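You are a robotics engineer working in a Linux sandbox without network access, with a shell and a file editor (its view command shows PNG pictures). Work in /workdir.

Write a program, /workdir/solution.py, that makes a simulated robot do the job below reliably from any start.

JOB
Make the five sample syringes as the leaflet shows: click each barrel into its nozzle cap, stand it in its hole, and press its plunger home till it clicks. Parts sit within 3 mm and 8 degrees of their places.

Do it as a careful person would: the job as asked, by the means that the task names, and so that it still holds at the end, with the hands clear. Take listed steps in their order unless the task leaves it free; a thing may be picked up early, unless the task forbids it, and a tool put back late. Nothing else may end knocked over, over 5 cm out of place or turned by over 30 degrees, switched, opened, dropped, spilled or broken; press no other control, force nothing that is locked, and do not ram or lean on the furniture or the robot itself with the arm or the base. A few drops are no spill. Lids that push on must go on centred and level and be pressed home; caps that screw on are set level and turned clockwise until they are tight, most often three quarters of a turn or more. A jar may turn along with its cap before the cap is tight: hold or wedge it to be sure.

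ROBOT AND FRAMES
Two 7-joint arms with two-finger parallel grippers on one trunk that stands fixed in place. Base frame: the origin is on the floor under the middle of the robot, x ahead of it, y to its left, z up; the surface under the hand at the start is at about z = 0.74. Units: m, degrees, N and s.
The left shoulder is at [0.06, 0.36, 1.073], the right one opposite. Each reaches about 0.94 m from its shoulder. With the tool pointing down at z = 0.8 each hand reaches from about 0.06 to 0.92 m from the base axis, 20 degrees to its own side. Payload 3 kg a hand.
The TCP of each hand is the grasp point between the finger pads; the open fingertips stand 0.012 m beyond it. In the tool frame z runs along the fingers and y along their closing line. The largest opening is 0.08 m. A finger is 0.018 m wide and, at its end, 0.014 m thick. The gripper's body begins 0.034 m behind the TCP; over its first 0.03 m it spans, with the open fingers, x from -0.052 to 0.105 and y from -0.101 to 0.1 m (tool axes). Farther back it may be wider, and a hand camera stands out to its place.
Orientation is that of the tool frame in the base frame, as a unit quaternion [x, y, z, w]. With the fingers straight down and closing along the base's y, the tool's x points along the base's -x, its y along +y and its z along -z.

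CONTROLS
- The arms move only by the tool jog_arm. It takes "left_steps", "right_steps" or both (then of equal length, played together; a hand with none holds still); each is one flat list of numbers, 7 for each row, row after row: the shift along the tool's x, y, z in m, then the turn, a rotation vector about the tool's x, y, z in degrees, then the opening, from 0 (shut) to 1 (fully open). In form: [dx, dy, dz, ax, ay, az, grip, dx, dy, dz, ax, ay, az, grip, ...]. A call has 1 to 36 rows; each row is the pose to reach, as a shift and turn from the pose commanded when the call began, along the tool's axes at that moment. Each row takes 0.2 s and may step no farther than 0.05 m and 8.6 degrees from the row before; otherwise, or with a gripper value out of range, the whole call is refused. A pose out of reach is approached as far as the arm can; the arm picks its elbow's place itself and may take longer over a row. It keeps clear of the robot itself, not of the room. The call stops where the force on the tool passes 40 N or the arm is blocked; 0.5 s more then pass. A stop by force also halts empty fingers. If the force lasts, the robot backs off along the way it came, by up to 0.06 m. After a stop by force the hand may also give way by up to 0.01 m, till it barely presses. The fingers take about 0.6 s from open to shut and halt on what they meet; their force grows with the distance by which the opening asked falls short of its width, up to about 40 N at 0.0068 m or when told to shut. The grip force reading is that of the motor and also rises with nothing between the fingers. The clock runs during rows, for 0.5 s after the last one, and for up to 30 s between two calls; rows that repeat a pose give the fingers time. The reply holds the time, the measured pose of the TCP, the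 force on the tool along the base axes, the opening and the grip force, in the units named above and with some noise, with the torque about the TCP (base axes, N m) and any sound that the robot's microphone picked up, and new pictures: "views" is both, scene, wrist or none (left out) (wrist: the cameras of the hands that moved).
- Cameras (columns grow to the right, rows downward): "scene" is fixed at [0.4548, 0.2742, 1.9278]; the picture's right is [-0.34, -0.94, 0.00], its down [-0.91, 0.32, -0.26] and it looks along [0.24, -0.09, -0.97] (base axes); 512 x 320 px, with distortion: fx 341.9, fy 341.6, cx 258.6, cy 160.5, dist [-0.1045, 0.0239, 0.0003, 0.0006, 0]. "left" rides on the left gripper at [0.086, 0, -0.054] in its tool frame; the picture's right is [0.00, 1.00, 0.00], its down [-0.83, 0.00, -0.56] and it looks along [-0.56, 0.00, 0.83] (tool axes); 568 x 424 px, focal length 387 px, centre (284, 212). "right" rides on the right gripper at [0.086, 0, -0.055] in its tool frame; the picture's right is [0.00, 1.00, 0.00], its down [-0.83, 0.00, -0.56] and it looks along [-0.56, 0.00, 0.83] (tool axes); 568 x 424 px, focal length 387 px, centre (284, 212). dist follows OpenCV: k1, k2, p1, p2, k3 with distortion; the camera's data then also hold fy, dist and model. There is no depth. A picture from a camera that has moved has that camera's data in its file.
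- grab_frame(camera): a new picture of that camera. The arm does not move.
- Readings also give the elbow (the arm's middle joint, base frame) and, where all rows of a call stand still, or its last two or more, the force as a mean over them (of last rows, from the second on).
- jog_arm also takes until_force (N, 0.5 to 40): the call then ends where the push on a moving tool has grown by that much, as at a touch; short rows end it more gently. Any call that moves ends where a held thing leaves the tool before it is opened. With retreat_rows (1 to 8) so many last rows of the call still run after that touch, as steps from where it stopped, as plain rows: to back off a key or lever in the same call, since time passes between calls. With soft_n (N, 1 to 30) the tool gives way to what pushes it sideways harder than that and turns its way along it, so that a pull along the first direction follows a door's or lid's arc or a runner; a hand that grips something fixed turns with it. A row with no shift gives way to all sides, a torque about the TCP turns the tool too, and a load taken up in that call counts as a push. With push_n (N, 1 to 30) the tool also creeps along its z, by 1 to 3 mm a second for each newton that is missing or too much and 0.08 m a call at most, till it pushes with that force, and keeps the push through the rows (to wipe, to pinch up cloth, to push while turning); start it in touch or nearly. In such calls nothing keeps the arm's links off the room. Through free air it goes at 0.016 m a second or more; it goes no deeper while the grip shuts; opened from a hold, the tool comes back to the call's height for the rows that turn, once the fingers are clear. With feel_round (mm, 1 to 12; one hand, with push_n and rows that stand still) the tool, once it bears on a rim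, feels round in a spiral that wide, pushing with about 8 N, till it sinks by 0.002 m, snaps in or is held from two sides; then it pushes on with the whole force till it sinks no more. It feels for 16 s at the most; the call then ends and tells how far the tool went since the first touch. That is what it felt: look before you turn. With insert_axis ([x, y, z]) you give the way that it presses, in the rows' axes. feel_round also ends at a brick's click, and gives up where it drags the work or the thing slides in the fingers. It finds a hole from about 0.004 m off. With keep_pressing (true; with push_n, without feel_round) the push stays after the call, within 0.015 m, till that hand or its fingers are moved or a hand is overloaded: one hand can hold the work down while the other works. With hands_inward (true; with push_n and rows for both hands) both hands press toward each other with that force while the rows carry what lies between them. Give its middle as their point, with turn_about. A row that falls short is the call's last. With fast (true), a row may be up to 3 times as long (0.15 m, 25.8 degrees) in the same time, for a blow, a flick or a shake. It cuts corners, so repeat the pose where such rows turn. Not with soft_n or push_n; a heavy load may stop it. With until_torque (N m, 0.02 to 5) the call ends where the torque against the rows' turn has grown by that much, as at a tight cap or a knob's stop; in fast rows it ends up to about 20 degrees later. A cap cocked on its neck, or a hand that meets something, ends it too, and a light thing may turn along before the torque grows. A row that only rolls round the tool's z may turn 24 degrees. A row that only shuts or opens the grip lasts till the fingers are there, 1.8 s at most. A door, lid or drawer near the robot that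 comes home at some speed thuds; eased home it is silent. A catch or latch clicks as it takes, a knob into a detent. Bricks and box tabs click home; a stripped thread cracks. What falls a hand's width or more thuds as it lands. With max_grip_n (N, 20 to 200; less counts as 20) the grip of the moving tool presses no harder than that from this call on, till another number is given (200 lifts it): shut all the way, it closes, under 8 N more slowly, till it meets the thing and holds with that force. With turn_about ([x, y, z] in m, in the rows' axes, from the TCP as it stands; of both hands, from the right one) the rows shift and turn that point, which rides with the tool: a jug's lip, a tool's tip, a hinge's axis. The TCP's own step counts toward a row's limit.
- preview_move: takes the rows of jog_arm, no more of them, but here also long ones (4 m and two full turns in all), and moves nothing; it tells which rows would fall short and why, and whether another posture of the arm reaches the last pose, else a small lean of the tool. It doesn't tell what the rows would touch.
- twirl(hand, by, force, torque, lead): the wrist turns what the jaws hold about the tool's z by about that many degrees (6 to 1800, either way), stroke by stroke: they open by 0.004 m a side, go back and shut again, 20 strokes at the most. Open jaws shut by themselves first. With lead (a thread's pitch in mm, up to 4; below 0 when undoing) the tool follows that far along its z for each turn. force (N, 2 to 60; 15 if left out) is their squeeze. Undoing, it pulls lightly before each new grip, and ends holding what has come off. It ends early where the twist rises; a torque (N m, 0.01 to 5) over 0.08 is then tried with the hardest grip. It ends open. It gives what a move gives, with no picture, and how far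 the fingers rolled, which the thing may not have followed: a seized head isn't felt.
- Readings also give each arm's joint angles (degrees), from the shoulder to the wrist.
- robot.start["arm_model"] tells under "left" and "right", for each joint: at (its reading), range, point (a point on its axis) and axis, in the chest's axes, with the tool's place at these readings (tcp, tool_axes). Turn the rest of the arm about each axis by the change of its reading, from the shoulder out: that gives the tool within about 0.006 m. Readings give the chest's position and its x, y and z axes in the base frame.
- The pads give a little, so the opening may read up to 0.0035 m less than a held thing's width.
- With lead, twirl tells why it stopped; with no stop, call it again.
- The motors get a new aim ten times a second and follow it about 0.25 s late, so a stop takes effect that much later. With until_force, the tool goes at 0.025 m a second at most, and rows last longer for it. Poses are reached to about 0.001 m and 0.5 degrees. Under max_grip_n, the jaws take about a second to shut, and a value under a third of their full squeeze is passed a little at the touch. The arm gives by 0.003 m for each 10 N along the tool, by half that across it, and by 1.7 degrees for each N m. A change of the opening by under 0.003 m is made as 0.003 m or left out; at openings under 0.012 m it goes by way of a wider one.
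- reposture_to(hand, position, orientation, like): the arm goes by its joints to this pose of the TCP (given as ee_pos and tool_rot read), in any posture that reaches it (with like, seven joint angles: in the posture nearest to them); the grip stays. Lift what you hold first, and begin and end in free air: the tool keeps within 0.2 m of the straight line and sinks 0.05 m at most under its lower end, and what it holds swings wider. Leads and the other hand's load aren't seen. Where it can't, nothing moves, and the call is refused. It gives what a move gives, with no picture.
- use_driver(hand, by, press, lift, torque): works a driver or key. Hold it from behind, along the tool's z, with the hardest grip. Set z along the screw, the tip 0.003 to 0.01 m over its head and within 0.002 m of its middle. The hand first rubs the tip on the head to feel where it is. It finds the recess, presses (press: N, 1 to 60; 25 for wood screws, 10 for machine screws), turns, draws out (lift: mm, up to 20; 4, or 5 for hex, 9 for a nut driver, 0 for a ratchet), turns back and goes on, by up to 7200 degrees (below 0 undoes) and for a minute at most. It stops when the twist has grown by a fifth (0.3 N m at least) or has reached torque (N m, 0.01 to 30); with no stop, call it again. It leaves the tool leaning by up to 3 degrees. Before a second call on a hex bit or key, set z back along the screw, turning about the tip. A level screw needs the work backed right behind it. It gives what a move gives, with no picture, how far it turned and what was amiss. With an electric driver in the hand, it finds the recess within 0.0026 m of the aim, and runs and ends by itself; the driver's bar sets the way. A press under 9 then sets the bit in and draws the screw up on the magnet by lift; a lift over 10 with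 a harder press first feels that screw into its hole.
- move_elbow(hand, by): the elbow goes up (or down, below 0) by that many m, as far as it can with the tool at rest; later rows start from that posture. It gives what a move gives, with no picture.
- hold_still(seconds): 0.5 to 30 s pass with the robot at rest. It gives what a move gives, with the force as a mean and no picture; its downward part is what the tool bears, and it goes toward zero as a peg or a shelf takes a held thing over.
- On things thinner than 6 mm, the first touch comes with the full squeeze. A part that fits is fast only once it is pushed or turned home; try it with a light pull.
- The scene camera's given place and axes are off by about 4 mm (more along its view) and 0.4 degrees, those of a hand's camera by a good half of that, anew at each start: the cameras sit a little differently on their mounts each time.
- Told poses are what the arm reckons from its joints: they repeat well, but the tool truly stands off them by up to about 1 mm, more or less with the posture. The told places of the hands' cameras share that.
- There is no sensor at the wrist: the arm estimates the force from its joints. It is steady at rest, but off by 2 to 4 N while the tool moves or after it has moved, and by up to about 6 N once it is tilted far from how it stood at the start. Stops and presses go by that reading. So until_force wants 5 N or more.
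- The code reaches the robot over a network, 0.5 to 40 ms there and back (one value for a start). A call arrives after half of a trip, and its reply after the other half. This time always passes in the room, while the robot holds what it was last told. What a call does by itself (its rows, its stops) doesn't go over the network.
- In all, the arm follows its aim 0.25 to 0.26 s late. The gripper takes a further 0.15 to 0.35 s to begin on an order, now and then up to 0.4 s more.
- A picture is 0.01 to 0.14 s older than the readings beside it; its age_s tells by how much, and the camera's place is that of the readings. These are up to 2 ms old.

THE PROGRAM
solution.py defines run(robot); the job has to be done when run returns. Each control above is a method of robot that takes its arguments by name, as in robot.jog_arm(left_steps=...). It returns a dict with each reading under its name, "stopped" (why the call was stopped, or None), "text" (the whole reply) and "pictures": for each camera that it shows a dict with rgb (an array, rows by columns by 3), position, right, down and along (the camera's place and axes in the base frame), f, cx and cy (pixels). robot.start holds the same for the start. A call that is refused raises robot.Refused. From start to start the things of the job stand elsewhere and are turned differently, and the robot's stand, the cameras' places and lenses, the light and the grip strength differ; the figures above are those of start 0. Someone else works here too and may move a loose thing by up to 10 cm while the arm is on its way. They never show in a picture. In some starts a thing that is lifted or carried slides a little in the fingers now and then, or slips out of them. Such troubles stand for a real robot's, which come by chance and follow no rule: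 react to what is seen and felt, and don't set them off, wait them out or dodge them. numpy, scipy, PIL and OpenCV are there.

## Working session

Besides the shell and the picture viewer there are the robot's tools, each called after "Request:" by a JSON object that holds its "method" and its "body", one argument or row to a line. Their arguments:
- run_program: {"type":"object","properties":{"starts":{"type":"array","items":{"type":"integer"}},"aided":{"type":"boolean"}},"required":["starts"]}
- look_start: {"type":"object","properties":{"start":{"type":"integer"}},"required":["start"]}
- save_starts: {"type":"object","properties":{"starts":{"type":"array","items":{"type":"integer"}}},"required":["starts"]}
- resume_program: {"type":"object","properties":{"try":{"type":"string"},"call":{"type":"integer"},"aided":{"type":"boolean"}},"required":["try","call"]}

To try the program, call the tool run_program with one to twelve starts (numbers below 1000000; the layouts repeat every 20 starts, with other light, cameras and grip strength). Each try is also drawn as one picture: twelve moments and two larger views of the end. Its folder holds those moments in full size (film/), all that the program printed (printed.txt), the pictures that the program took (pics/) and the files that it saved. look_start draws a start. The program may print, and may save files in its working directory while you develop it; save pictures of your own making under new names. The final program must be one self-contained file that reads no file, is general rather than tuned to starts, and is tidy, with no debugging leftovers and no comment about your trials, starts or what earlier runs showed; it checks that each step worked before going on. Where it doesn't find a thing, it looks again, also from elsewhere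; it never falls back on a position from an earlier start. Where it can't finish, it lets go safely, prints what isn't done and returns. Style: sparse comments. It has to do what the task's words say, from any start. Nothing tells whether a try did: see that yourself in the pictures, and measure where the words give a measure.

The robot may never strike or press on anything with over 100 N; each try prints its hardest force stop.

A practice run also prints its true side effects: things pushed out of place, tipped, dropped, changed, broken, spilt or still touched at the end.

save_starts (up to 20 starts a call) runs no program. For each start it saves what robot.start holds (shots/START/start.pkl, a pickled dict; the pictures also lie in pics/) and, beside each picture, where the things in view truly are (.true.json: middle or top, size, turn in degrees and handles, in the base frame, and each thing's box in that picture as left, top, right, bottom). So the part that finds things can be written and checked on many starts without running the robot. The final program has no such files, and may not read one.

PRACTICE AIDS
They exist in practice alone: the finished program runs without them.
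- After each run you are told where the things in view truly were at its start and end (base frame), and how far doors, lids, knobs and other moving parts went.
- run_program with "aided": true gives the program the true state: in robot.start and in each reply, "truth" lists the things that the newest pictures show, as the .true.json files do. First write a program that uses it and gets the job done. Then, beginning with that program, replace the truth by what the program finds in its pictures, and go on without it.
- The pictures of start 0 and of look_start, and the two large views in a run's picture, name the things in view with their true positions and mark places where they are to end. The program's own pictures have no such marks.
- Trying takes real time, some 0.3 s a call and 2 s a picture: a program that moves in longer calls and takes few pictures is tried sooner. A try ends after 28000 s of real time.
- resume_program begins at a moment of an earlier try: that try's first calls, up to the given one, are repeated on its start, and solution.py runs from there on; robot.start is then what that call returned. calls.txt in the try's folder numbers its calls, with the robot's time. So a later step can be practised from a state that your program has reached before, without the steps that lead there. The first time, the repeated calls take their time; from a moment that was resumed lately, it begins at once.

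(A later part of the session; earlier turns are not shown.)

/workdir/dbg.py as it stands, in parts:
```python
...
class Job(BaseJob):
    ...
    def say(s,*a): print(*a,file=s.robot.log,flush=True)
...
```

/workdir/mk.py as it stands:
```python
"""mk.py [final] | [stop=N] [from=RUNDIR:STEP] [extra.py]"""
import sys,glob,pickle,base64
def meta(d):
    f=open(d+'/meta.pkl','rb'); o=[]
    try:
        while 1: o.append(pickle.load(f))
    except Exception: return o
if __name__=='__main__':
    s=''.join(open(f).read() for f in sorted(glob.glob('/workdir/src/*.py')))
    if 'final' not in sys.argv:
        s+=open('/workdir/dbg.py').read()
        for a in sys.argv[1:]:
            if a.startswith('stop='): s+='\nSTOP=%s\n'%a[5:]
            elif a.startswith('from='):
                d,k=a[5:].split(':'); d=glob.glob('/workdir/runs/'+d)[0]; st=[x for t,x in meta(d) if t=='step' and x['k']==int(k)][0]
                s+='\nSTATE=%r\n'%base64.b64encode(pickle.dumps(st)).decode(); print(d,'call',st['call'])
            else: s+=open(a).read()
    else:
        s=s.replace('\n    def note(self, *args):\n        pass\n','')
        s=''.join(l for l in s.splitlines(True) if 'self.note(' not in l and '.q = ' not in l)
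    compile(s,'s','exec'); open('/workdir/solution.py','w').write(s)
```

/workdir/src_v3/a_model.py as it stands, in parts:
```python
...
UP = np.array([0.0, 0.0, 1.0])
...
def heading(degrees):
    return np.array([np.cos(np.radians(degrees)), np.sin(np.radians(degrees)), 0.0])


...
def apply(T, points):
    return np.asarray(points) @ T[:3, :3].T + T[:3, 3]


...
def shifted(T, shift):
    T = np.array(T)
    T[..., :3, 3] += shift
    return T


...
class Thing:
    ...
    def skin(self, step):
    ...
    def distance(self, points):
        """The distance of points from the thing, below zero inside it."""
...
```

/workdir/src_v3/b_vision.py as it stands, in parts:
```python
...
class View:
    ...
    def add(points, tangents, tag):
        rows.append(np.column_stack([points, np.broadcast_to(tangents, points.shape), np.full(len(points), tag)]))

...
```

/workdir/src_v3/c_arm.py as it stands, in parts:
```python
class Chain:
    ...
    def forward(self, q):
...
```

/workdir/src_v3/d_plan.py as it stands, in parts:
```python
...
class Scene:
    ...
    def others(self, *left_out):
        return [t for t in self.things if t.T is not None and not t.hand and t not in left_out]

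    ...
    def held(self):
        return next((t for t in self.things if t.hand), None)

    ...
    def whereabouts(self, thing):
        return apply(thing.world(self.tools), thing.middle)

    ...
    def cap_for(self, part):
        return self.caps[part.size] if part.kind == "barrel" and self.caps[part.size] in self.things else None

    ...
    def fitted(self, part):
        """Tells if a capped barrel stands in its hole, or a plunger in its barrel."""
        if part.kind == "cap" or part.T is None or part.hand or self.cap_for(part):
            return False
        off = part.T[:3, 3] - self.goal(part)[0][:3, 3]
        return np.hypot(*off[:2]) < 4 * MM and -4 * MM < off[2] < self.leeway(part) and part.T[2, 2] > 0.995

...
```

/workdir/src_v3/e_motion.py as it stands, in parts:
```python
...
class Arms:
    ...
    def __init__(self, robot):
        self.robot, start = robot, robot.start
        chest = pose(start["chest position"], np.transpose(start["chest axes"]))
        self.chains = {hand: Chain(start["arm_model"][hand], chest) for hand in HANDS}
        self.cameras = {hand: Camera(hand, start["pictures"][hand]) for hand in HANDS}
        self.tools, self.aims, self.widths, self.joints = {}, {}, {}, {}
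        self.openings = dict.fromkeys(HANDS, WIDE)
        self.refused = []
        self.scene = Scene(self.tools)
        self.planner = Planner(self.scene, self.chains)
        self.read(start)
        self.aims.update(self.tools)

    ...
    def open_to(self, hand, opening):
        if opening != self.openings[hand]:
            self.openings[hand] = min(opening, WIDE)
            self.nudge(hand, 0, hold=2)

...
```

```bash
cd /workdir && cat > tmoved2.py <<'E'
from dev import *
import sys
for d in sorted(sum([glob.glob('runs/%s_*'%a) for a in sys.argv[1:]],[])):
    n=d.split('/')[1]; M=meta(d); last={}; held=set()
    for t,x in M:
        if x['k']==0 and t=='view': continue
        for name,(T,h,rods) in x['scene']['things'].items():
            if h: last.pop(name,None); held.add(name); continue
            if T is None: continue
            p=apply(T,UP*(rods[-1][1]/2 if rods else 0))
            if name in last and np.linalg.norm(p-last[name])>.004: print(n,'step',x['k']-1,name,(p-last[name])*1e3,'handled' if name in held else '')
            if t=='step' or name in last: last[name]=p
E
python tmoved2.py 015 016 017 018 019 020
```

```text
015_start1 step 27 5 ml plunger [  0.     0.   -20.32] handled
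015_start1 step 30 30 ml plunger [  0.     0.   -20.74] handled
015_start1 step 33 10 ml plunger [  0.     0.   -22.42] handled
015_start1 step 36 20 ml plunger [  0.     0.   -23.04] handled
015_start1 step 39 60 ml plunger [  0.     0.   -21.55] handled
015_start11 step 19 10 ml barrel [ 2.41  3.3  -0.  ] 
015_start11 step 42 20 ml plunger [  0.     0.   -22.02] handled
015_start11 step 45 60 ml plunger [  0.     0.   -22.66] handled
015_start11 step 48 10 ml plunger [  0.     0.   -25.49] handled
015_start11 step 51 30 ml plunger [  0.     0.   -21.99] handled
015_start11 step 56 5 ml plunger [  0.     0.   -39.81] handled
015_start16 step 29 20 ml cap [ -1.38 -58.86  -0.96] handled
015_start16 step 41 30 ml plunger [  0.     0.   -22.03] handled
015_start16 step 44 5 ml plunger [  0.     0.   -23.09] handled
015_start16 step 47 10 ml plunger [  0.     0.   -22.09] handled
015_start16 step 50 20 ml plunger [  0.     0.   -21.84] handled
015_start16 step 53 60 ml plunger [  0.     0.   -22.27] handled
015_start19 step 25 60 ml plunger [  0.     0.   -21.89] handled
015_start19 step 28 20 ml plunger [  0.     0.   -21.67] handled
015_start19 step 31 30 ml plunger [  0.     0.   -20.87] handled
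015_start19 step 34 10 ml plunger [  0.     0.   -22.69] handled
015_start3 step 39 20 ml plunger [  0.     0.   -21.61] handled
015_start3 step 42 60 ml plunger [  0.     0.   -20.67] handled
015_start3 step 45 5 ml plunger [  0.     0.   -22.31] handled
015_start3 step 48 10 ml plunger [  0.     0.   -22.93] handled
015_start3 step 51 30 ml plunger [  0.     0.   -20.88] handled
015_start5 step 36 30 ml plunger [  0.     0.   -22.11] handled
015_start5 step 40 5 ml plunger [  0.     0.   -21.42] handled
015_start5 step 44 10 ml plunger [  0.     0.   -22.38] handled
015_start5 step 48 20 ml plunger [  0.     0.   -21.83] handled
015_start5 step 51 60 ml plunger [  0.    0.  -21.2] handled
017_start100 step 25 60 ml plunger [  0.     0.   -21.36] handled
017_start100 step 28 5 ml plunger [  0.    0.  -20.1] handled
017_start100 step 31 10 ml plunger [  0.     0.   -22.58] handled
017_start100 step 34 20 ml plunger [  0.     0.   -20.47] handled
017_start100 step 37 30 ml plunger [  0.     0.   -26.59] handled
017_start104 step 27 5 ml plunger [  0.     0.   -22.73] handled
017_start104 step 30 30 ml plunger [  0.    0.  -20.7] handled
017_start104 step 33 20 ml plunger [  0.     0.   -21.24] handled
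017_start104 step 36 10 ml plunger [  0.     0.   -21.58] handled
017_start104 step 39 60 ml plunger [  0.     0.   -21.35] handled
017_start106 step 23 5 ml plunger [  0.     0.   -20.78] handled
017_start106 step 26 60 ml plunger [  0.     0.   -21.33] handled
017_start106 step 29 10 ml plunger [  0.     0.   -21.95] handled
017_start106 step 32 20 ml plunger [  0.     0.   -21.85] handled
017_start106 step 35 30 ml plunger [  0.     0.   -21.98] handled
017_start108 step 23 5 ml plunger [  0.     0.   -16.44] handled
017_start108 step 32 20 ml plunger [  0.    0.  -23.9] handled
017_start108 step 35 60 ml plunger [  0.     0.   -22.54] handled
017_start108 step 38 30 ml plunger [  0.     0.   -21.61] handled
017_start108 step 41 10 ml plunger [  0.     0.   -25.77] handled
017_start113 step 26 5 ml plunger [  0.     0.   -21.02] handled
017_start113 step 29 60 ml plunger [  0.     0.   -23.55] handled
017_start113 step 33 10 ml plunger [  0.     0.   -23.83] handled
017_start113 step 36 30 ml plunger [  0.     0.   -26.27] handled
017_start113 step 39 20 ml plunger [  0.     0.   -21.07] handled
017_start114 step 27 20 ml plunger [  0.     0.   -23.08] handled
017_start114 step 30 5 ml plunger [  0.     0.   -24.07] handled
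017_start114 step 33 60 ml plunger [  0.     0.   -22.54] handled
017_start114 step 36 10 ml plunger [  0.     0.   -25.84] handled
017_start114 step 39 30 ml plunger [  0.     0.   -26.28] handled
017_start115 step 19 60 ml plunger [  0.     0.   -22.16] handled
017_start115 step 22 30 ml plunger [  0.     0.   -20.93] handled
017_start115 step 25 5 ml plunger [  0.     0.   -21.34] handled
017_start115 step 28 10 ml plunger [  0.    0.  -22.1] handled
017_start115 step 32 20 ml plunger [  0.    0.  -16.1] handled
017_start117 step 23 60 ml plunger [  0.     0.   -17.22] handled
017_start117 step 26 30 ml plunger [  0.     0.   -23.29] handled
017_start117 step 29 20 ml plunger [  0.     0.   -22.67] handled
017_start117 step 32 5 ml plunger [  0.     0.   -22.17] handled
017_start117 step 35 10 ml plunger [  0.     0.   -22.19] handled
017_start118 step 14 5 ml barrel [14.99 10.44  0.  ] 
017_start118 step 22 60 ml plunger [  0.     0.   -21.18] handled
017_start118 step 25 20 ml plunger [  0.     0.   -22.36] handled
017_start118 step 28 5 ml plunger [  0.     0.   -24.88] handled
017_start118 step 31 30 ml plunger [  0.     0.   -21.88] handled
017_start118 step 34 10 ml plunger [  0.     0.   -25.31] handled
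017_start119 step 26 60 ml plunger [  0.     0.   -21.31] handled
017_start119 step 29 20 ml plunger [  0.     0.   -22.15] handled
017_start119 step 32 5 ml plunger [  0.     0.   -21.92] handled
017_start119 step 35 30 ml plunger [  0.     0.   -20.57] handled
017_start119 step 38 10 ml plunger [  0.     0.   -22.88] handled
018_start201 step 23 5 ml plunger [  0.     0.   -21.08] handled
018_start201 step 26 30 ml plunger [  0.     0.   -21.41] handled
018_start201 step 29 10 ml plunger [  0.     0.   -23.12] handled
018_start201 step 32 20 ml plunger [  0.   0. -23.] handled
018_start201 step 35 60 ml plunger [  0.     0.   -21.41] handled
018_start202 step 8 30 ml barrel [27.68  1.   -4.7 ] 
018_start202 step 24 5 ml plunger [  0.     0.   -14.95] handled
018_start202 step 27 20 ml plunger [  0.     0.   -19.77] handled
018_start202 step 30 60 ml plunger [  0.     0.   -19.97] handled
018_start202 step 33 10 ml plunger [  0.     0.   -19.84] handled
018_start202 step 36 30 ml plunger [  0.     0.   -20.43] handled
018_start203 step 27 20 ml plunger [  0.    0.  -21.4] handled
018_start203 step 30 60 ml plunger [  0.     0.   -21.44] handled
018_start203 step 33 5 ml plunger [  0.     0.   -22.53] handled
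018_start203 step 36 10 ml plunger [  0.     0.   -22.46] handled
018_start203 step 39 30 ml plunger [  0.     0.   -21.54] handled
018_start205 step 29 30 ml plunger [  0.    0.  -21.5] handled
018_start205 step 32 5 ml plunger [  0.     0.   -20.53] handled
018_start205 step 35 10 ml plunger [  0.     0.   -20.69] handled
018_start205 step 38 20 ml plunger [  0.     0.   -20.93] handled
018_start205 step 41 60 ml plunger [  0.     0.   -21.07] handled
018_start207 step 23 60 ml plunger [  0.    0.  -21.6] handled
018_start207 step 26 10 ml plunger [  0.     0.   -21.05] handled
018_start207 step 29 5 ml plunger [  0.     0.   -23.92] handled
018_start207 step 32 30 ml plunger [  0.     0.   -20.98] handled
018_start207 step 35 20 ml plunger [  0.     0.   -21.55] handled
018_start209 step 25 30 ml plunger [  0.     0.   -22.18] handled
018_start209 step 28 60 ml plunger [  0.     0.   -21.97] handled
018_start209 step 31 5 ml plunger [  0.     0.   -23.73] handled
018_start209 step 34 20 ml plunger [  0.     0.   -23.54] handled
018_start209 step 37 10 ml plunger [  0.     0.   -21.45] handled
018_start210 step 23 60 ml plunger [  0.    0.  -21.7] handled
018_start210 step 26 5 ml plunger [  0.     0.   -20.86] handled
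018_start210 step 29 10 ml plunger [  0.     0.   -22.71] handled
018_start210 step 32 30 ml plunger [  0.     0.   -22.19] handled
018_start210 step 35 20 ml plunger [  0.     0.   -22.99] handled
018_start211 step 15 10 ml barrel [ 2.57  3.68 -0.  ] 
018_start211 step 31 20 ml plunger [  0.     0.   -23.01] handled
018_start211 step 34 60 ml plunger [  0.     0.   -21.73] handled
018_start211 step 37 10 ml plunger [  0.     0.   -25.61] handled
018_start211 step 40 30 ml plunger [  0.     0.   -21.61] handled
018_start211 step 43 5 ml plunger [  0.     0.   -38.65] handled
018_start212 step 21 20 ml plunger [  0.     0.   -22.52] handled
018_start212 step 24 30 ml plunger [  0.     0.   -21.45] handled
018_start212 step 27 60 ml plunger [  0.     0.   -20.72] handled
018_start212 step 30 5 ml plunger [  0.    0.  -22.4] handled
018_start212 step 33 10 ml plunger [  0.     0.   -23.02] handled
018_start216 step 33 30 ml plunger [  0.     0.   -21.65] handled
018_start216 step 36 5 ml plunger [  0.     0.   -20.31] handled
018_start216 step 39 10 ml plunger [  0.     0.   -21.29] handled
018_start216 step 42 20 ml plunger [  0.     0.   -22.55] handled
018_start216 step 45 60 ml plunger [  0.     0.   -21.29] handled
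018_start218 step 6 10 ml barrel [-4.45 12.11 -0.  ] 
018_start218 step 25 60 ml plunger [  0.     0.   -22.63] handled
018_start218 step 28 20 ml plunger [  0.     0.   -23.54] handled
018_start218 step 31 5 ml plunger [  0.     0.   -26.06] handled
018_start218 step 36 30 ml plunger [  0.     0.   -23.25] handled
018_start218 step 39 10 ml plunger [  0.     0.   -25.84] handled
018_start219 step 17 60 ml cap [214.12 282.43   2.73] 
018_start219 step 39 60 ml barrel [-45.73  55.86  -0.  ] handled
018_start219 step 42 20 ml plunger [  0.     0.   -22.87] handled
018_start219 step 45 5 ml plunger [  0.     0.   -21.82] handled
018_start219 step 48 30 ml plunger [  0.     0.   -21.69] handled
018_start219 step 51 10 ml plunger [  0.     0.   -23.01] handled
019_start219 step 25 60 ml plunger [  0.     0.   -21.36] handled
019_start219 step 28 20 ml plunger [  0.     0.   -21.75] handled
019_start219 step 31 5 ml plunger [  0.     0.   -21.41] handled
019_start219 step 34 30 ml plunger [  0.    0.  -21.8] handled
019_start219 step 37 10 ml plunger [  0.     0.   -23.14] handled
019_start300 step 25 60 ml plunger [  0.     0.   -21.29] handled
019_start300 step 28 5 ml plunger [  0.     0.   -21.58] handled
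019_start300 step 31 10 ml plunger [  0.     0.   -23.26] handled
019_start300 step 34 20 ml plunger [  0.     0.   -21.34] handled
019_start300 step 37 30 ml plunger [  0.    0.  -26.8] handled
019_start301 step 23 5 ml plunger [  0.     0.   -19.85] handled
019_start301 step 26 30 ml plunger [  0.     0.   -20.41] handled
019_start301 step 29 10 ml plunger [  0.     0.   -22.68] handled
019_start301 step 32 20 ml plunger [  0.     0.   -23.43] handled
019_start301 step 35 60 ml plunger [  0.    0.  -20.9] handled
019_start304 step 27 5 ml plunger [  0.     0.   -21.25] handled
019_start304 step 30 30 ml plunger [  0.     0.   -21.91] handled
019_start304 step 33 20 ml plunger [  0.     0.   -21.35] handled
019_start304 step 36 10 ml plunger [  0.     0.   -21.47] handled
019_start304 step 39 60 ml plunger [  0.     0.   -21.54] handled
019_start306 step 33 5 ml plunger [  0.     0.   -22.71] handled
019_start306 step 36 60 ml plunger [  0.     0.   -21.36] handled
019_start306 step 39 10 ml plunger [  0.    0.  -22.8] handled
019_start306 step 42 20 ml plunger [  0.     0.   -25.05] handled
019_start306 step 45 30 ml plunger [  0.    0.  -23.4] handled
019_start308 step 25 5 ml plunger [  0.    0.  -17.6] handled
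019_start308 step 28 20 ml plunger [  0.     0.   -24.68] handled
019_start308 step 31 60 ml plunger [  0.     0.   -21.55] handled
019_start308 step 34 30 ml plunger [  0.     0.   -21.95] handled
019_start308 step 37 10 ml plunger [  0.     0.   -25.14] handled
019_start313 step 27 5 ml plunger [  0.     0.   -13.56] handled
019_start313 step 30 60 ml plunger [  0.     0.   -23.75] handled
019_start313 step 33 10 ml plunger [  0.     0.   -24.25] handled
019_start313 step 36 30 ml plunger [  0.     0.   -26.99] handled
019_start313 step 39 20 ml plunger [  0.     0.   -22.57] handled
019_start314 step 27 20 ml plunger [  0.     0.   -20.84] handled
019_start314 step 30 5 ml plunger [  0.     0.   -22.74] handled
019_start314 step 33 60 ml plunger [  0.     0.   -21.48] handled
019_start314 step 36 10 ml plunger [  0.     0.   -25.58] handled
019_start314 step 39 30 ml plunger [  0.     0.   -26.63] handled
019_start315 step 19 60 ml plunger [  0.     0.   -22.98] handled
019_start315 step 22 30 ml plunger [  0.     0.   -22.64] handled
019_start315 step 25 5 ml plunger [  0.   0. -21.] handled
019_start315 step 28 10 ml plunger [  0.     0.   -22.57] handled
019_start315 step 31 20 ml plunger [  0.    0.  -21.8] handled
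019_start317 step 26 60 ml plunger [  0.     0.   -16.13] handled
019_start317 step 29 30 ml plunger [  0.     0.   -22.97] handled
019_start317 step 32 20 ml plunger [  0.     0.   -22.23] handled
019_start317 step 35 5 ml plunger [  0.    0.  -21.5] handled
019_start317 step 38 10 ml plunger [  0.     0.   -20.73] handled
020_start402 step 8 30 ml barrel [28.55  0.51 -2.99] 
020_start402 step 26 5 ml plunger [  0.     0.   -16.39] handled
020_start402 step 29 20 ml plunger [  0.     0.   -21.66] handled
020_start402 step 32 60 ml plunger [  0.     0.   -21.95] handled
020_start402 step 35 10 ml plunger [  0.     0.   -21.16] handled
020_start402 step 38 30 ml plunger [  0.     0.   -22.51] handled
020_start403 step 25 20 ml plunger [  0.     0.   -22.95] handled
020_start403 step 28 60 ml plunger [  0.     0.   -21.08] handled
020_start403 step 31 5 ml plunger [  0.     0.   -25.02] handled
020_start403 step 34 10 ml plunger [  0.     0.   -24.85] handled
020_start403 step 37 30 ml plunger [  0.     0.   -22.56] handled
020_start405 step 30 30 ml plunger [  0.     0.   -20.97] handled
020_start405 step 33 5 ml plunger [  0.     0.   -20.85] handled
020_start405 step 36 10 ml plunger [  0.     0.   -21.48] handled
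020_start405 step 39 20 ml plunger [  0.     0.   -20.82] handled
020_start405 step 42 60 ml plunger [  0.     0.   -20.31] handled
020_start406 step 1 60 ml barrel [-9.77  5.54  0.  ] 
020_start406 step 25 5 ml plunger [  0.     0.   -20.11] handled
020_start406 step 28 60 ml plunger [  0.     0.   -21.24] handled
020_start406 step 31 10 ml plunger [  0.     0.   -20.86] handled
020_start406 step 34 20 ml plunger [  0.     0.   -20.23] handled
020_start406 step 37 30 ml plunger [  0.     0.   -20.46] handled
020_start407 step 23 60 ml plunger [  0.    0.  -21.1] handled
020_start407 step 26 10 ml plunger [  0.    0.  -22.6] handled
020_start407 step 29 5 ml plunger [  0.     0.   -23.43] handled
020_start407 step 32 30 ml plunger [  0.     0.   -21.56] handled
020_start407 step 35 20 ml plunger [  0.    0.  -22.3] handled
020_start409 step 26 30 ml plunger [  0.     0.   -21.57] handled
020_start409 step 30 60 ml plunger [  0.     0.   -21.12] handled
020_start409 step 33 5 ml plunger [  0.     0.   -23.63] handled
020_start409 step 36 20 ml plunger [  0.     0.   -23.48] handled
020_start409 step 39 10 ml plunger [  0.     0.   -21.42] handled
020_start410 step 23 60 ml plunger [  0.     0.   -22.33] handled
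020_start410 step 26 5 ml plunger [  0.     0.   -20.87] handled
020_start410 step 29 10 ml plunger [  0.     0.   -24.33] handled
020_start410 step 32 30 ml plunger [  0.     0.   -21.68] handled
020_start410 step 35 20 ml plunger [  0.    0.  -23.2] handled
020_start411 step 15 10 ml barrel [ 8.3  13.19 -0.  ] 
020_start411 step 32 20 ml plunger [  0.     0.   -22.61] handled
020_start411 step 35 60 ml plunger [  0.    0.  -20.6] handled
020_start411 step 38 10 ml plunger [  0.     0.   -23.06] handled
020_start411 step 42 30 ml plunger [  0.     0.   -20.66] handled
020_start411 step 45 5 ml plunger [  0.     0.   -42.27] handled
020_start412 step 21 20 ml plunger [  0.    0.  -22.6] handled
020_start412 step 24 30 ml plunger [  0.     0.   -21.48] handled
020_start412 step 27 60 ml plunger [  0.     0.   -20.32] handled
020_start412 step 30 5 ml plunger [  0.     0.   -22.74] handled
020_start412 step 33 10 ml plunger [  0.     0.   -22.15] handled
020_start416 step 34 30 ml plunger [  0.     0.   -21.87] handled
020_start416 step 37 5 ml plunger [  0.     0.   -20.98] handled
020_start416 step 40 10 ml plunger [  0.     0.   -20.89] handled
020_start416 step 43 20 ml plunger [  0.     0.   -21.47] handled
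020_start416 step 46 60 ml plunger [  0.     0.   -22.18] handled
020_start418 step 4 10 ml barrel [-7.79 10.94  0.  ] 
020_start418 step 23 60 ml plunger [  0.     0.   -21.85] handled
020_start418 step 26 20 ml plunger [  0.     0.   -21.59] handled
020_start418 step 29 5 ml plunger [  0.    0.  -23.7] handled
020_start418 step 32 30 ml plunger [  0.     0.   -21.47] handled
020_start418 step 35 10 ml plunger [  0.     0.   -23.55] handled
020_start419 step 25 60 ml plunger [  0.     0.   -21.33] handled
020_start419 step 28 20 ml plunger [  0.     0.   -22.68] handled
020_start419 step 31 5 ml plunger [  0.     0.   -21.67] handled
020_start419 step 34 30 ml plunger [  0.     0.   -21.21] handled
020_start419 step 37 10 ml plunger [  0.     0.   -22.24] handled
```

```bash
cd /workdir && cat > inject.py <<'E'

LoggedJob=Job
class Job(LoggedJob):
    def __init__(s,robot):
        super().__init__(robot)
        s.rng=np.random.default_rng(int(robot.start['pictures']['left']['rgb'].sum()) if not s.st else 0)
        r=s.rng
        s.drops={} if s.st else {('plunger',int(r.integers(5))):1,('plunger',int(r.integers(5))):1,('capped',int(r.integers(5))):1,('cap',int(r.integers(5))):1,('cap',int(r.integers(5))):1}
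        s.shifts=set() if s.st else {(k,int(r.integers(5))) for k in ('barrel','cap','plunger')}
    def reposture(s,hand,T,joints):
        p=s.scene.held
        if p and p.hand==hand:
            key=('capped' if p.kind=='barrel' and not s.scene.cap_for(p) else p.kind,p.size)
            if s.drops.pop(key,0):
                here=s.joints[hand]; d=np.linalg.norm(T[:3,3]-s.tools[hand][:3,3]); q=here+(joints-here)*min(1,s.rng.uniform(.03,.09)/max(d,1e-3))
                super().reposture(hand,s.chains[hand].forward(q)[0][0],q)
                print('INJECT drop',p,s.scene.whereabouts(p)); s.say('INJECT drop',p)
                s.open_to(hand,0.06); s.open_to(hand,0)
        return super().reposture(hand,T,joints)
    def start_on(s,parts):
        for p in list(parts)+[s.scene.cap_for(p) for p in parts]:
            if p and (p.kind,p.size) in s.shifts and s.rng.random()<.6 and not s.scene.fitted(p):
                for _ in range(200):
                    T=shifted(p.T,heading(s.rng.uniform(0,360))*s.rng.uniform(.03,.1)); sk=apply(T,p.skin(.008))
                    if min(o.distance(sk).min() for o in s.scene.others(p))>.01 and sk[:,0].min()>s.scene.rack.T[0,3]-.2:
                        print('INJECT shift',p,p.place,(T-p.T)[:2,3]); s.say('INJECT shift',p); p.T=T; s.shifts.discard((p.kind,p.size)); break
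        return super().start_on(parts)
E
python mk.py inject.py
```

```text
(no output)
```

Request:
{"method": "run_program", "body": {
  "starts": [500,501,503,507,509,512,515,517],
  "aided": true
}}

```text
start 500: the program ran to its end; ended at 1798 s after 1088 calls; force stops 0; side effects: none; picture: runs/021_start500/film.png
truly, at the start (base frame, m): nozzle cap middle [0.841, 0.318, 0.753], turned -96.0 degrees; nozzle cap middle [0.879, 0.041, 0.753], turned 27.0 degrees; nozzle cap middle [0.592, 0.132, 0.753], turned 88.0 degrees; nozzle cap middle [0.668, 0.371, 0.753], turned 27.0 degrees; nozzle cap middle [0.71, -0.102, 0.753], turned -105.0 degrees; five millilitre barrel middle [0.716, 0.069, 0.749], turned -3.0 degrees; plunger middle [0.715, -0.141, 0.779], turned -133.0 degrees; ten millilitre barrel middle [0.653, 0.678, 0.751], turned 54.0 degrees; plunger middle [0.812, -0.274, 0.8], turned -108.0 degrees; twenty millilitre barrel middle [0.865, 0.469, 0.753], turned -158.0 degrees; plunger middle [0.606, -0.224, 0.795], turned 99.0 degrees; thirty millilitre barrel middle [0.62, 0.473, 0.755], turned -124.0 degrees; plunger middle [0.793, -0.363, 0.799], turned -126.0 degrees; sixty millilitre barrel middle [0.672, 0.616, 0.757], turned -114.0 degrees; plunger middle [0.724, -0.016, 0.808], turned 155.0 degrees; cap holder middle [0.65, 0.1, 0.749], turned -90.0 degrees
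truly, at the end (base frame, m): nozzle cap middle [0.78, 0.208, 0.757], turned -93.0 degrees; nozzle cap middle [0.78, 0.154, 0.757], turned -7.0 degrees; nozzle cap middle [0.78, 0.1, 0.757], turned 156.0 degrees; nozzle cap middle [0.78, 0.046, 0.757], turned 140.0 degrees; nozzle cap middle [0.78, -0.008, 0.757], turned -83.0 degrees; five millilitre barrel middle [0.78, 0.208, 0.797], turned -117.0 degrees; plunger middle [0.78, 0.208, 0.812], turned 169.0 degrees; ten millilitre barrel middle [0.78, 0.154, 0.81], turned -148.0 degrees; plunger middle [0.78, 0.154, 0.825], turned -43.0 degrees; twenty millilitre barrel middle [0.78, 0.1, 0.813], turned 168.0 degrees; plunger middle [0.78, 0.1, 0.828], turned -27.0 degrees; thirty millilitre barrel middle [0.78, 0.046, 0.817], turned -70.0 degrees; plunger middle [0.78, 0.046, 0.832], turned -81.0 degrees; sixty millilitre barrel middle [0.78, -0.008, 0.826], turned -67.0 degrees; plunger middle [0.78, -0.008, 0.841], turned 157.0 degrees
INJECT shift 60 ml barrel [0.67 0.62 0.76] [ 0.08 -0.01]
INJECT shift 20 ml cap [0.59 0.13 0.75] [0.   0.09]
Trying again: the 60 ml barrel is not where it was.
INJECT drop 30 ml barrel [0.67 0.37 0.9 ]
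Trying again: the 30 ml barrel slipped out of the fingers.
INJECT drop 60 ml plunger [ 0.78 -0.01  0.99]
Trying again: the 60 ml plunger slipped out of the fingers.
Trying again: the 60 ml plunger is not seen in the fingers.
Trying again: the 60 ml plunger slipped out of the fingers.
Trying again: the 60 ml plunger slipped out of the fingers.
INJECT shift 20 ml plunger [ 0.6  -0.22  0.8 ] [ 0.09 -0.01]
Trying again: the 20 ml plunger is not where it was.
INJECT drop 20 ml plunger [ 0.63 -0.2   0.86]
Trying again: the 20 ml plunger slipped out of the fingers.
All five syringes are made.
steps 59 calls 1088 pics 194 clock 1798.0 cpu 321

start 501: the program ran to its end; ended at 1349 s after 821 calls; force stops 1, the hardest at 40 N; side effects: none; picture: runs/021_start501/film.png
truly, at the start (base frame, m): nozzle cap middle [0.631, 0.442, 0.753], turned 113.0 degrees; nozzle cap middle [0.596, 0.048, 0.753], turned -117.0 degrees; nozzle cap middle [0.601, 0.335, 0.753], turned 153.0 degrees; nozzle cap middle [0.853, 0.406, 0.753], turned 73.0 degrees; nozzle cap middle [0.672, -0.073, 0.753], turned -137.0 degrees; five millilitre barrel middle [0.772, 0.643, 0.749], turned 2.0 degrees; plunger middle [0.744, 0.047, 0.779], turned 0.0 degrees; ten millilitre barrel middle [0.602, 0.386, 0.751], turned -81.0 degrees; plunger middle [0.763, -0.321, 0.8], turned -98.0 degrees; twenty millilitre barrel middle [0.609, 0.279, 0.753], turned -86.0 degrees; plunger middle [0.67, -0.32, 0.795], turned 26.0 degrees; thirty millilitre barrel middle [0.651, 0.636, 0.755], turned 58.0 degrees; plunger middle [0.646, -0.204, 0.799], turned 106.0 degrees; sixty millilitre barrel middle [0.783, 0.289, 0.757], turned 116.0 degrees; plunger middle [0.759, -0.427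, 0.808], turned -158.0 degrees; cap holder middle [0.65, 0.1, 0.749], turned -90.0 degrees
truly, at the end (base frame, m): nozzle cap middle [0.78, 0.208, 0.757], turned 108.0 degrees; nozzle cap middle [0.78, 0.154, 0.757], turned -111.0 degrees; nozzle cap middle [0.78, 0.1, 0.757], turned -174.0 degrees; nozzle cap middle [0.78, 0.046, 0.757], turned 36.0 degrees; nozzle cap middle [0.78, -0.008, 0.757], turned -177.0 degrees; five millilitre barrel middle [0.78, 0.208, 0.797], turned 109.0 degrees; plunger middle [0.781, 0.208, 0.812], turned -85.0 degrees; ten millilitre barrel middle [0.78, 0.154, 0.81], turned -145.0 degrees; plunger middle [0.78, 0.154, 0.825], turned -38.0 degrees; twenty millilitre barrel middle [0.78, 0.1, 0.813], turned -141.0 degrees; plunger middle [0.78, 0.1, 0.828], turned 114.0 degrees; thirty millilitre barrel middle [0.78, 0.046, 0.817], turned -163.0 degrees; plunger middle [0.78, 0.046, 0.832], turned 92.0 degrees; sixty millilitre barrel middle [0.78, -0.008, 0.826], turned 154.0 degrees; plunger middle [0.78, -0.008, 0.841], turned -101.0 degrees
INJECT shift 10 ml cap [0.6  0.05 0.75] [ 0.   -0.07]
INJECT shift 20 ml barrel [0.61 0.28 0.75] [ 0.04 -0.01]
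Trying again: the 10 ml cap is not where it was.
INJECT drop 60 ml barrel [ 0.67 -0.08  0.88]
Trying again: the 60 ml barrel slipped out of the fingers.
Trying again: stopped in row 1 (left hand): the force on the tool passed its limit at 40 N (the readings are from after the stop); the commanded pose is now the measured one.
INJECT shift 20 ml plunger [ 0.67 -0.32  0.8 ] [-0.01  0.08]
Trying again: the 20 ml plunger is not where it was.
INJECT drop 20 ml plunger [ 0.68 -0.32  0.9 ]
Trying again: the 20 ml plunger slipped out of the fingers.
All five syringes are made.
steps 47 calls 821 pics 147 clock 1349.0 cpu 238

start 503: the program ran to its end; ended at 1550 s after 935 calls; force stops 0; side effects: none; picture: runs/021_start503/film.png
truly, at the start (base frame, m): nozzle cap middle [0.535, 0.314, 0.753], turned -88.0 degrees; nozzle cap middle [0.612, 0.254, 0.753], turned -173.0 degrees; nozzle cap middle [0.659, 0.009, 0.753], turned -18.0 degrees; nozzle cap middle [0.559, 0.315, 0.753], turned 18.0 degrees; nozzle cap middle [0.652, 0.212, 0.753], turned -60.0 degrees; five millilitre barrel middle [0.734, 0.298, 0.749], turned -88.0 degrees; plunger middle [0.767, -0.24, 0.779], turned -24.0 degrees; ten millilitre barrel middle [0.583, 0.447, 0.751], turned 37.0 degrees; plunger middle [0.68, -0.343, 0.8], turned -90.0 degrees; twenty millilitre barrel middle [0.602, 0.297, 0.753], turned -46.0 degrees; plunger middle [0.669, 0.092, 0.795], turned -18.0 degrees; thirty millilitre barrel middle [0.678, 0.633, 0.755], turned -56.0 degrees; plunger middle [0.6, -0.37, 0.799], turned -163.0 degrees; sixty millilitre barrel middle [0.803, 0.499, 0.757], turned -52.0 degrees; plunger middle [0.588, -0.152, 0.808], turned 163.0 degrees; barrel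 holder middle [0.68, 0.435, 0.758], turned -90.0 degrees
truly, at the end (base frame, m): nozzle cap middle [0.73, 0.208, 0.757], turned -89.0 degrees; nozzle cap middle [0.73, 0.154, 0.757], turned -147.0 degrees; nozzle cap middle [0.73, 0.1, 0.757], turned -79.0 degrees; nozzle cap middle [0.73, 0.046, 0.757], turned 30.0 degrees; nozzle cap middle [0.73, -0.008, 0.757], turned 13.0 degrees; five millilitre barrel middle [0.73, 0.208, 0.797], turned -58.0 degrees; plunger middle [0.73, 0.208, 0.812], turned -45.0 degrees; ten millilitre barrel middle [0.73, 0.154, 0.81], turned -172.0 degrees; plunger middle [0.73, 0.154, 0.825], turned 174.0 degrees; twenty millilitre barrel middle [0.73, 0.1, 0.813], turned -120.0 degrees; plunger middle [0.73, 0.1, 0.828], turned 88.0 degrees; thirty millilitre barrel middle [0.73, 0.046, 0.817], turned 150.0 degrees; plunger middle [0.73, 0.046, 0.832], turned 139.0 degrees; sixty millilitre barrel middle [0.73, -0.008, 0.826], turned -118.0 degrees; plunger middle [0.73, -0.008, 0.841], turned 48.0 degrees; barrel holder middle [0.68, 0.435, 0.758], turned -90.0 degrees
INJECT shift 20 ml cap [0.66 0.01 0.75] [ 0.   -0.05]
INJECT shift 5 ml barrel [0.6  0.54 0.75] [-0.   -0.03]
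Trying again: the 5 ml barrel is not where it was.
INJECT drop 30 ml barrel [0.59 0.3  0.91]
Trying again: the 30 ml barrel slipped out of the fingers.
INJECT shift 5 ml plunger [ 0.77 -0.24  0.78] [ 0.04 -0.08]
INJECT drop 20 ml plunger [0.65 0.12 0.92]
Trying again: the 20 ml plunger slipped out of the fingers.
Trying again: there is no room to grip the 20 ml plunger.
Trying again: the 5 ml plunger is not where it was.
Trying again: there is no way to take the 20 ml plunger.
All five syringes are made.
steps 54 calls 933 pics 162 clock 1550.2 cpu 317

start 507: the program ran to its end; ended at 1289 s after 797 calls; force stops 0; side effects: none; picture: runs/021_start507/film.png
truly, at the start (base frame, m): nozzle cap middle [0.623, 0.167, 0.753], turned 96.0 degrees; nozzle cap middle [0.514, 0.055, 0.753], turned 114.0 degrees; nozzle cap middle [0.661, 0.034, 0.753], turned -113.0 degrees; nozzle cap middle [0.795, -0.022, 0.753], turned 75.0 degrees; nozzle cap middle [0.527, 0.063, 0.753], turned -52.0 degrees; five millilitre barrel middle [0.769, 0.125, 0.749], turned -144.0 degrees; plunger middle [0.749, -0.5, 0.779], turned 97.0 degrees; ten millilitre barrel middle [0.848, 0.382, 0.751], turned 173.0 degrees; plunger middle [0.674, -0.474, 0.8], turned -94.0 degrees; plunger middle [0.624, -0.549, 0.795], turned -13.0 degrees; thirty millilitre barrel middle [0.812, 0.209, 0.755], turned -157.0 degrees; plunger middle [0.575, -0.481, 0.799], turned 120.0 degrees; sixty millilitre barrel middle [0.566, 0.164, 0.757], turned -176.0 degrees; plunger middle [0.559, -0.275, 0.808], turned -81.0 degrees; cap holder middle [0.6, -0.05, 0.749], turned -90.0 degrees; plunger holder middle [0.681, -0.366, 0.757], turned -94.0 degrees
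truly, at the end (base frame, m): nozzle cap middle [0.73, 0.058, 0.757], turned 118.0 degrees; five millilitre barrel middle [0.73, 0.058, 0.797], turned 146.0 degrees; plunger middle [0.73, 0.058, 0.814], turned 41.0 degrees; ten millilitre barrel middle [0.73, 0.004, 0.81], turned -136.0 degrees; plunger middle [0.73, 0.004, 0.825], turned -61.0 degrees; twenty millilitre barrel middle [0.73, -0.05, 0.813], turned -125.0 degrees; plunger middle [0.624, -0.549, 0.795], turned -13.0 degrees; thirty millilitre barrel middle [0.731, -0.104, 0.817], turned -129.0 degrees; plunger middle [0.575, -0.481, 0.799], turned 120.0 degrees; sixty millilitre barrel middle [0.73, -0.158, 0.826], turned -4.0 degrees; plunger middle [0.73, -0.158, 0.841], turned 164.0 degrees; cap holder middle [0.6, -0.05, 0.749], turned -90.0 degrees; barrel holder middle [0.68, 0.285, 0.758], turned -90.0 degrees; leaflet middle [1.018, -0.113, 0.873], turned -74.0 degrees
ing again: the right arm has no clear way.
Trying again: the right arm has no clear way.
Trying again: the right arm has no clear way.
Trying again: the right arm has no clear way.
Trying again: the right arm has no clear way.
Trying again: the right arm has no clear way.
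Trying again: the right arm has no clear way.
Trying again: the right arm has no clear way.
Trying again: the right arm has no clear way.
Trying again: the right arm has no clear way.
Trying again: the right arm has no clear way.
Trying again: the right arm has no clear way.
Trying again: the right arm has no clear way.
Trying again: the right arm has no clear way.
Trying again: the right arm has no clear way.
Trying again: the right arm has no clear way.
Trying again: the right arm has no clear way.
Trying again: the right arm has no clear way.
Trying again: the right arm has no clear way.
Trying again: the right arm has no clear way.
Trying again: the right arm has no clear way.
Trying again: the right arm has no clear way.
Trying again: the right arm has no clear way.
Trying again: the right arm has no clear way.
Trying again: the right arm has no clear way.
Trying again: the right arm has no clear way.
Trying again: the right arm has no clear way.
Trying again: the right arm has no clear way.
Trying again: the right arm has no clear way.
Trying again: the right arm has no clear way.
Trying again: the right arm has no clear way.
Trying again: the right arm has no clear way.
Trying again: the right arm has no clear way.
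Trying again: the right arm has no clear way.
Trying again: the right arm has no clear way.
Trying again: the right arm has no clear way.
Trying again: the right arm has no clear way.
Trying again: the right arm has no clear way.
Trying again: the right arm has no clear way.
Trying again: the right arm has no clear way.
Trying again: the right arm has no clear way.
Trying again: the right arm has no clear way.
Trying again: the right arm has no clear way.
Trying again: the right arm has no clear way.
Trying again: the right arm has no clear way.
Trying again: the right arm has no clear way.
Trying again: the right arm has no clear way.
Trying again: the right arm has no clear way.
Trying again: the right arm has no clear way.
Trying again: the right arm has no clear way.
Trying again: the right arm has no clear way.
The right arm stays where it is: the right arm has no clear way.
Not done: the 5 ml, 20 ml, 30 ml syringe.
steps 160 calls 797 pics 150 clock 1289.5 cpu 540

start 509: the program ran to its end; ended at 1724 s after 1017 calls; force stops 0; side effects: none; picture: runs/021_start509/film.png
truly, at the start (base frame, m): nozzle cap middle [0.739, -0.06, 0.753], turned 129.0 degrees; nozzle cap middle [0.74, 0.13, 0.753], turned -68.0 degrees; nozzle cap middle [0.609, 0.162, 0.753], turned -120.0 degrees; nozzle cap middle [0.713, -0.021, 0.753], turned 81.0 degrees; nozzle cap middle [0.838, -0.075, 0.753], turned -119.0 degrees; five millilitre barrel middle [0.81, 0.534, 0.749], turned -93.0 degrees; plunger middle [0.648, -0.273, 0.779], turned 48.0 degrees; ten millilitre barrel middle [0.83, 0.39, 0.751], turned 160.0 degrees; plunger middle [0.724, -0.439, 0.8], turned -91.0 degrees; twenty millilitre barrel middle [0.824, 0.233, 0.753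], turned 117.0 degrees; plunger middle [0.916, -0.37, 0.795], turned 91.0 degrees; thirty millilitre barrel middle [0.612, 0.358, 0.755], turned -114.0 degrees; plunger middle [0.704, -0.18, 0.799], turned 129.0 degrees; sixty millilitre barrel middle [0.651, 0.482, 0.757], turned -66.0 degrees; plunger middle [0.807, -0.216, 0.808], turned 63.0 degrees; barrel holder middle [0.73, 0.335, 0.758], turned -90.0 degrees
truly, at the end (base frame, m): nozzle cap middle [0.78, 0.108, 0.757], turned 69.0 degrees; nozzle cap middle [0.78, 0.054, 0.757], turned -83.0 degrees; nozzle cap middle [0.78, 0.0, 0.757], turned -49.0 degrees; nozzle cap middle [0.78, -0.054, 0.757], turned 112.0 degrees; nozzle cap middle [0.78, -0.108, 0.757], turned -13.0 degrees; five millilitre barrel middle [0.78, 0.108, 0.797], turned -164.0 degrees; plunger middle [0.78, 0.108, 0.812], turned -6.0 degrees; ten millilitre barrel middle [0.78, 0.054, 0.81], turned -141.0 degrees; plunger middle [0.78, 0.054, 0.825], turned -66.0 degrees; twenty millilitre barrel middle [0.78, -0.001, 0.813], turned -150.0 degrees; plunger middle [0.993, -0.352, 0.752], turned 103.0 degrees; thirty millilitre barrel middle [0.78, -0.054, 0.817], turned -82.0 degrees; plunger middle [0.78, -0.054, 0.832], turned -97.0 degrees; sixty millilitre barrel middle [0.78, -0.108, 0.826], turned -20.0 degrees; plunger middle [0.78, -0.108, 0.841], turned -151.0 degrees
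INJECT shift 5 ml cap [ 0.74 -0.06  0.75] [-0.03 -0.01]
Trying again: the 5 ml cap is not where it was.
INJECT drop 60 ml barrel [ 0.84 -0.08  0.91]
Trying again: the 60 ml barrel slipped out of the fingers.
INJECT drop 60 ml plunger [ 0.81 -0.22  0.88]
Trying again: the 60 ml plunger slipped out of the fingers.
INJECT shift 10 ml plunger [ 0.72 -0.44  0.8 ] [-0.01 -0.07]
Trying again: the 60 ml plunger met something on its way down.
Trying again: the 60 ml plunger met something on its way down.
Trying again: the 10 ml plunger is not where it was.
INJECT drop 20 ml plunger [ 0.92 -0.37  0.86]
Trying again: the 20 ml plunger slipped out of the fingers.
Trying again: there is no way to take the 20 ml plunger.
Trying again: there is no way to take the 20 ml plunger.
Trying again: there is no way to take the 20 ml plunger.
Not done: the 20 ml syringe.
steps 60 calls 1017 pics 185 clock 1724.2 cpu 374

start 512: the program ran to its end; ended at 1613 s after 998 calls; force stops 0; side effects: none; picture: runs/021_start512/film.png
truly, at the start (base frame, m): nozzle cap middle [0.544, 0.321, 0.753], turned -39.0 degrees; nozzle cap middle [0.786, -0.075, 0.753], turned -37.0 degrees; nozzle cap middle [0.627, 0.047, 0.753], turned -86.0 degrees; nozzle cap middle [0.586, 0.339, 0.753], turned -164.0 degrees; nozzle cap middle [0.63, 0.235, 0.753], turned -138.0 degrees; five millilitre barrel middle [0.608, 0.299, 0.749], turned 93.0 degrees; plunger middle [0.588, -0.325, 0.779], turned 6.0 degrees; ten millilitre barrel middle [0.579, 0.454, 0.751], turned 160.0 degrees; plunger middle [0.645, -0.357, 0.8], turned -93.0 degrees; twenty millilitre barrel middle [0.853, 0.369, 0.753], turned -12.0 degrees; plunger middle [0.68, 0.042, 0.795], turned 58.0 degrees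; thirty millilitre barrel middle [0.807, 0.621, 0.755], turned -8.0 degrees; plunger middle [0.57, -0.248, 0.799], turned -117.0 degrees; sixty millilitre barrel middle [0.654, 0.662, 0.757], turned -41.0 degrees; plunger middle [0.828, -0.336, 0.808], turned -86.0 degrees; cap holder middle [0.582, 0.036, 0.749], turned -85.0 degrees
truly, at the end (base frame, m): nozzle cap middle [0.73, 0.208, 0.757], turned -1.0 degrees; nozzle cap middle [0.73, 0.154, 0.757], turned -73.0 degrees; nozzle cap middle [0.73, 0.1, 0.757], turned -145.0 degrees; nozzle cap middle [0.73, 0.046, 0.757], turned -152.0 degrees; nozzle cap middle [0.73, -0.008, 0.757], turned -43.0 degrees; five millilitre barrel middle [0.73, 0.208, 0.797], turned -169.0 degrees; plunger middle [0.73, 0.208, 0.812], turned -66.0 degrees; ten millilitre barrel middle [0.73, 0.154, 0.81], turned -136.0 degrees; plunger middle [1.086, -0.231, 0.75], turned 85.0 degrees; twenty millilitre barrel middle [0.73, 0.1, 0.813], turned -174.0 degrees; plunger middle [0.783, -0.035, 0.752], turned -164.0 degrees; thirty millilitre barrel middle [0.73, 0.046, 0.817], turned 153.0 degrees; plunger middle [0.73, 0.046, 0.832], turned 138.0 degrees; sixty millilitre barrel middle [0.73, -0.008, 0.826], turned -71.0 degrees; plunger middle [0.73, -0.008, 0.841], turned -80.0 degrees; barrel holder middle [0.684, 0.419, 0.758], turned -90.0 degrees
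INJECT shift 20 ml cap [0.63 0.05 0.75] [ 0.03 -0.06]
INJECT shift 60 ml barrel [0.65 0.66 0.76] [0.06 0.  ]
Trying again: the 60 ml barrel is not where it was.
INJECT drop 20 ml barrel [0.63 0.05 0.95]
Trying again: the 20 ml barrel slipped out of the fingers.
Trying again: the 30 ml barrel slipped out of the fingers.
INJECT shift 10 ml plunger [ 0.64 -0.36  0.8 ] [-0.07 -0.07]
INJECT drop 20 ml plunger [0.72 0.09 0.96]
Trying again: the 20 ml plunger slipped out of the fingers.
Trying again: the 10 ml plunger is not where it was.
Trying again: the 30 ml plunger has shifted in the fingers.
INJECT drop 10 ml plunger [ 0.68 -0.33  0.85]
Trying again: the 10 ml plunger is not seen in the fingers.
Trying again: the 10 ml plunger met something above the 10 ml barrel.
Trying again: the 10 ml plunger is not where it was.
The 10 ml plunger was not found.
Trying again: there is no way to take the 20 ml plunger.
Trying again: there is no way to take the 20 ml plunger.
Not done: the 10 ml, 20 ml syringe.
steps 51 calls 998 pics 205 clock 1613.2 cpu 287

start 515: the program ran to its end; ended at 1326 s after 832 calls; force stops 0; side effects: none; picture: runs/021_start515/film.png
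truly, at the start (base frame, m): nozzle cap middle [0.628, 0.046, 0.753], turned 52.0 degrees; nozzle cap middle [0.721, 0.011, 0.753], turned -97.0 degrees; nozzle cap middle [0.588, -0.242, 0.753], turned 64.0 degrees; nozzle cap middle [0.605, 0.108, 0.753], turned 23.0 degrees; nozzle cap middle [0.713, -0.052, 0.753], turned 20.0 degrees; five millilitre barrel middle [0.625, 0.189, 0.749], turned -40.0 degrees; plunger middle [0.683, -0.352, 0.779], turned -98.0 degrees; ten millilitre barrel middle [0.699, 0.236, 0.751], turned 5.0 degrees; plunger middle [0.797, -0.564, 0.8], turned -110.0 degrees; twenty millilitre barrel middle [0.816, 0.379, 0.753], turned 23.0 degrees; plunger middle [0.64, -0.625, 0.795], turned 138.0 degrees; thirty millilitre barrel middle [0.751, 0.101, 0.755], turned -98.0 degrees; plunger middle [0.902, -0.21, 0.799], turned -85.0 degrees; sixty millilitre barrel middle [0.665, 0.43, 0.757], turned 135.0 degrees; plunger middle [0.715, -0.296, 0.808], turned 17.0 degrees; cap holder middle [0.65, -0.1, 0.749], turned -90.0 degrees
truly, at the end (base frame, m): nozzle cap middle [0.78, 0.008, 0.757], turned 86.0 degrees; nozzle cap middle [0.779, -0.046, 0.757], turned -129.0 degrees; nozzle cap middle [0.78, -0.1, 0.757], turned 25.0 degrees; nozzle cap middle [0.78, -0.154, 0.757], turned -37.0 degrees; nozzle cap middle [0.78, -0.208, 0.757], turned 38.0 degrees; five millilitre barrel middle [0.78, 0.008, 0.797], turned -152.0 degrees; plunger middle [0.78, 0.008, 0.812], turned -159.0 degrees; ten millilitre barrel middle [0.78, -0.046, 0.81], turned 155.0 degrees; plunger middle [0.78, -0.046, 0.825], turned -39.0 degrees; twenty millilitre barrel middle [0.78, -0.1, 0.813], turned -153.0 degrees; plunger middle [0.78, -0.1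, 0.828], turned -165.0 degrees; thirty millilitre barrel middle [0.78, -0.154, 0.817], turned 6.0 degrees; plunger middle [0.912, -0.214, 0.754], turned -125.0 degrees; sixty millilitre barrel middle [0.78, -0.208, 0.826], turned -120.0 degrees; plunger middle [0.78, -0.208, 0.841], turned 135.0 degrees
INJECT shift 20 ml barrel [0.82 0.38 0.75] [0.09 0.02]
INJECT shift 30 ml cap [0.61 0.11 0.75] [ 0.03 -0.01]
Trying again: the 30 ml cap is not where it was.
INJECT drop 10 ml barrel [0.72 0.01 0.9 ]
Trying again: the 10 ml barrel slipped out of the fingers.
INJECT drop 60 ml plunger [ 0.72 -0.3   0.89]
Trying again: the 60 ml plunger slipped out of the fingers.
INJECT shift 20 ml plunger [ 0.64 -0.62  0.8 ] [ 0.   -0.03]
INJECT drop 30 ml plunger [ 0.86 -0.18  0.93]
Trying again: the 30 ml plunger slipped out of the fingers.
Trying again: the 20 ml plunger is not where it was.
Trying again: the 20 ml plunger has shifted in the fingers.
Trying again: there is no way to take the 30 ml plunger.
Trying again: there is no way to take the 30 ml plunger.
Trying again: there is no way to take the 30 ml plunger.
Not done: the 30 ml syringe.
steps 47 calls 832 pics 155 clock 1326.1 cpu 222

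start 517: the program ran to its end; ended at 1649 s after 1052 calls; force stops 0; side effects: plunger on the floor; nozzle cap on the floor; barrel on the floor; picture: runs/021_start517/film.png
truly, at the start (base frame, m): nozzle cap middle [0.54, 0.013, 0.753], turned -177.0 degrees; nozzle cap middle [0.676, -0.103, 0.753], turned 123.0 degrees; nozzle cap middle [0.672, -0.023, 0.753], turned 175.0 degrees; nozzle cap middle [0.541, -0.034, 0.753], turned -31.0 degrees; five millilitre barrel middle [0.792, 0.324, 0.749], turned 0.0 degrees; plunger middle [0.558, -0.452, 0.779], turned -32.0 degrees; ten millilitre barrel middle [0.839, 0.206, 0.751], turned 164.0 degrees; plunger middle [0.726, -0.52, 0.8], turned -97.0 degrees; twenty millilitre barrel middle [0.894, 0.256, 0.753], turned 35.0 degrees; plunger middle [0.587, -0.349, 0.795], turned -28.0 degrees; thirty millilitre barrel middle [0.575, 0.321, 0.755], turned -54.0 degrees; plunger middle [0.561, -0.288, 0.799], turned -178.0 degrees; sixty millilitre barrel middle [0.574, 0.461, 0.757], turned 157.0 degrees; plunger middle [0.777, -0.162, 0.808], turned 55.0 degrees; barrel holder middle [0.68, 0.285, 0.758], turned -90.0 degrees; cap holder middle [0.6, -0.05, 0.749], turned -90.0 degrees
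truly, at the end (base frame, m): nozzle cap middle [0.73, 0.058, 0.757], turned -148.0 degrees; nozzle cap middle [0.73, 0.004, 0.757], turned -63.0 degrees; nozzle cap middle [0.73, -0.05, 0.757], turned 34.0 degrees; nozzle cap middle [0.73, -0.104, 0.757], turned -127.0 degrees; five millilitre barrel middle [0.73, 0.058, 0.797], turned -127.0 degrees; ten millilitre barrel middle [0.73, 0.004, 0.81], turned -138.0 degrees; plunger middle [0.73, 0.004, 0.825], turned -39.0 degrees; twenty millilitre barrel middle [0.73, -0.05, 0.813], turned -31.0 degrees; plunger middle [0.73, -0.05, 0.828], turned 104.0 degrees; thirty millilitre barrel middle [0.73, -0.104, 0.817], turned -116.0 degrees; plunger middle [0.73, -0.104, 0.832], turned -102.0 degrees; sixty millilitre barrel middle [0.426, -0.118, 0.017], turned -82.0 degrees; plunger middle [0.777, -0.162, 0.808], turned 55.0 degrees
INJECT shift 20 ml barrel [0.89 0.26 0.75] [0.03 0.  ]
INJECT shift 20 ml cap [ 0.68 -0.1   0.75] [-0.02 -0.08]
Trying again: the 20 ml cap is not where it was.
Trying again: the 20 ml barrel is not where it was.
INJECT drop 60 ml barrel [ 0.56 -0.03  0.9 ]
Trying again: the 60 ml barrel slipped out of the fingers.
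The 60 ml barrel was not found.
INJECT drop 30 ml plunger [ 0.56 -0.29  0.87]
Trying again: the 30 ml plunger slipped out of the fingers.
INJECT shift 20 ml plunger [ 0.66 -0.39  0.75] [-0.05 -0.04]
Trying again: the 20 ml plunger is not where it was.
INJECT drop 20 ml plunger [ 0.67 -0.39  0.89]
Trying again: the 20 ml plunger slipped out of the fingers.
The 5 ml plunger was not found.
Not done: the 5 ml, 60 ml syringe.
steps 46 calls 1050 pics 227 clock 1649.3 cpu 284
```

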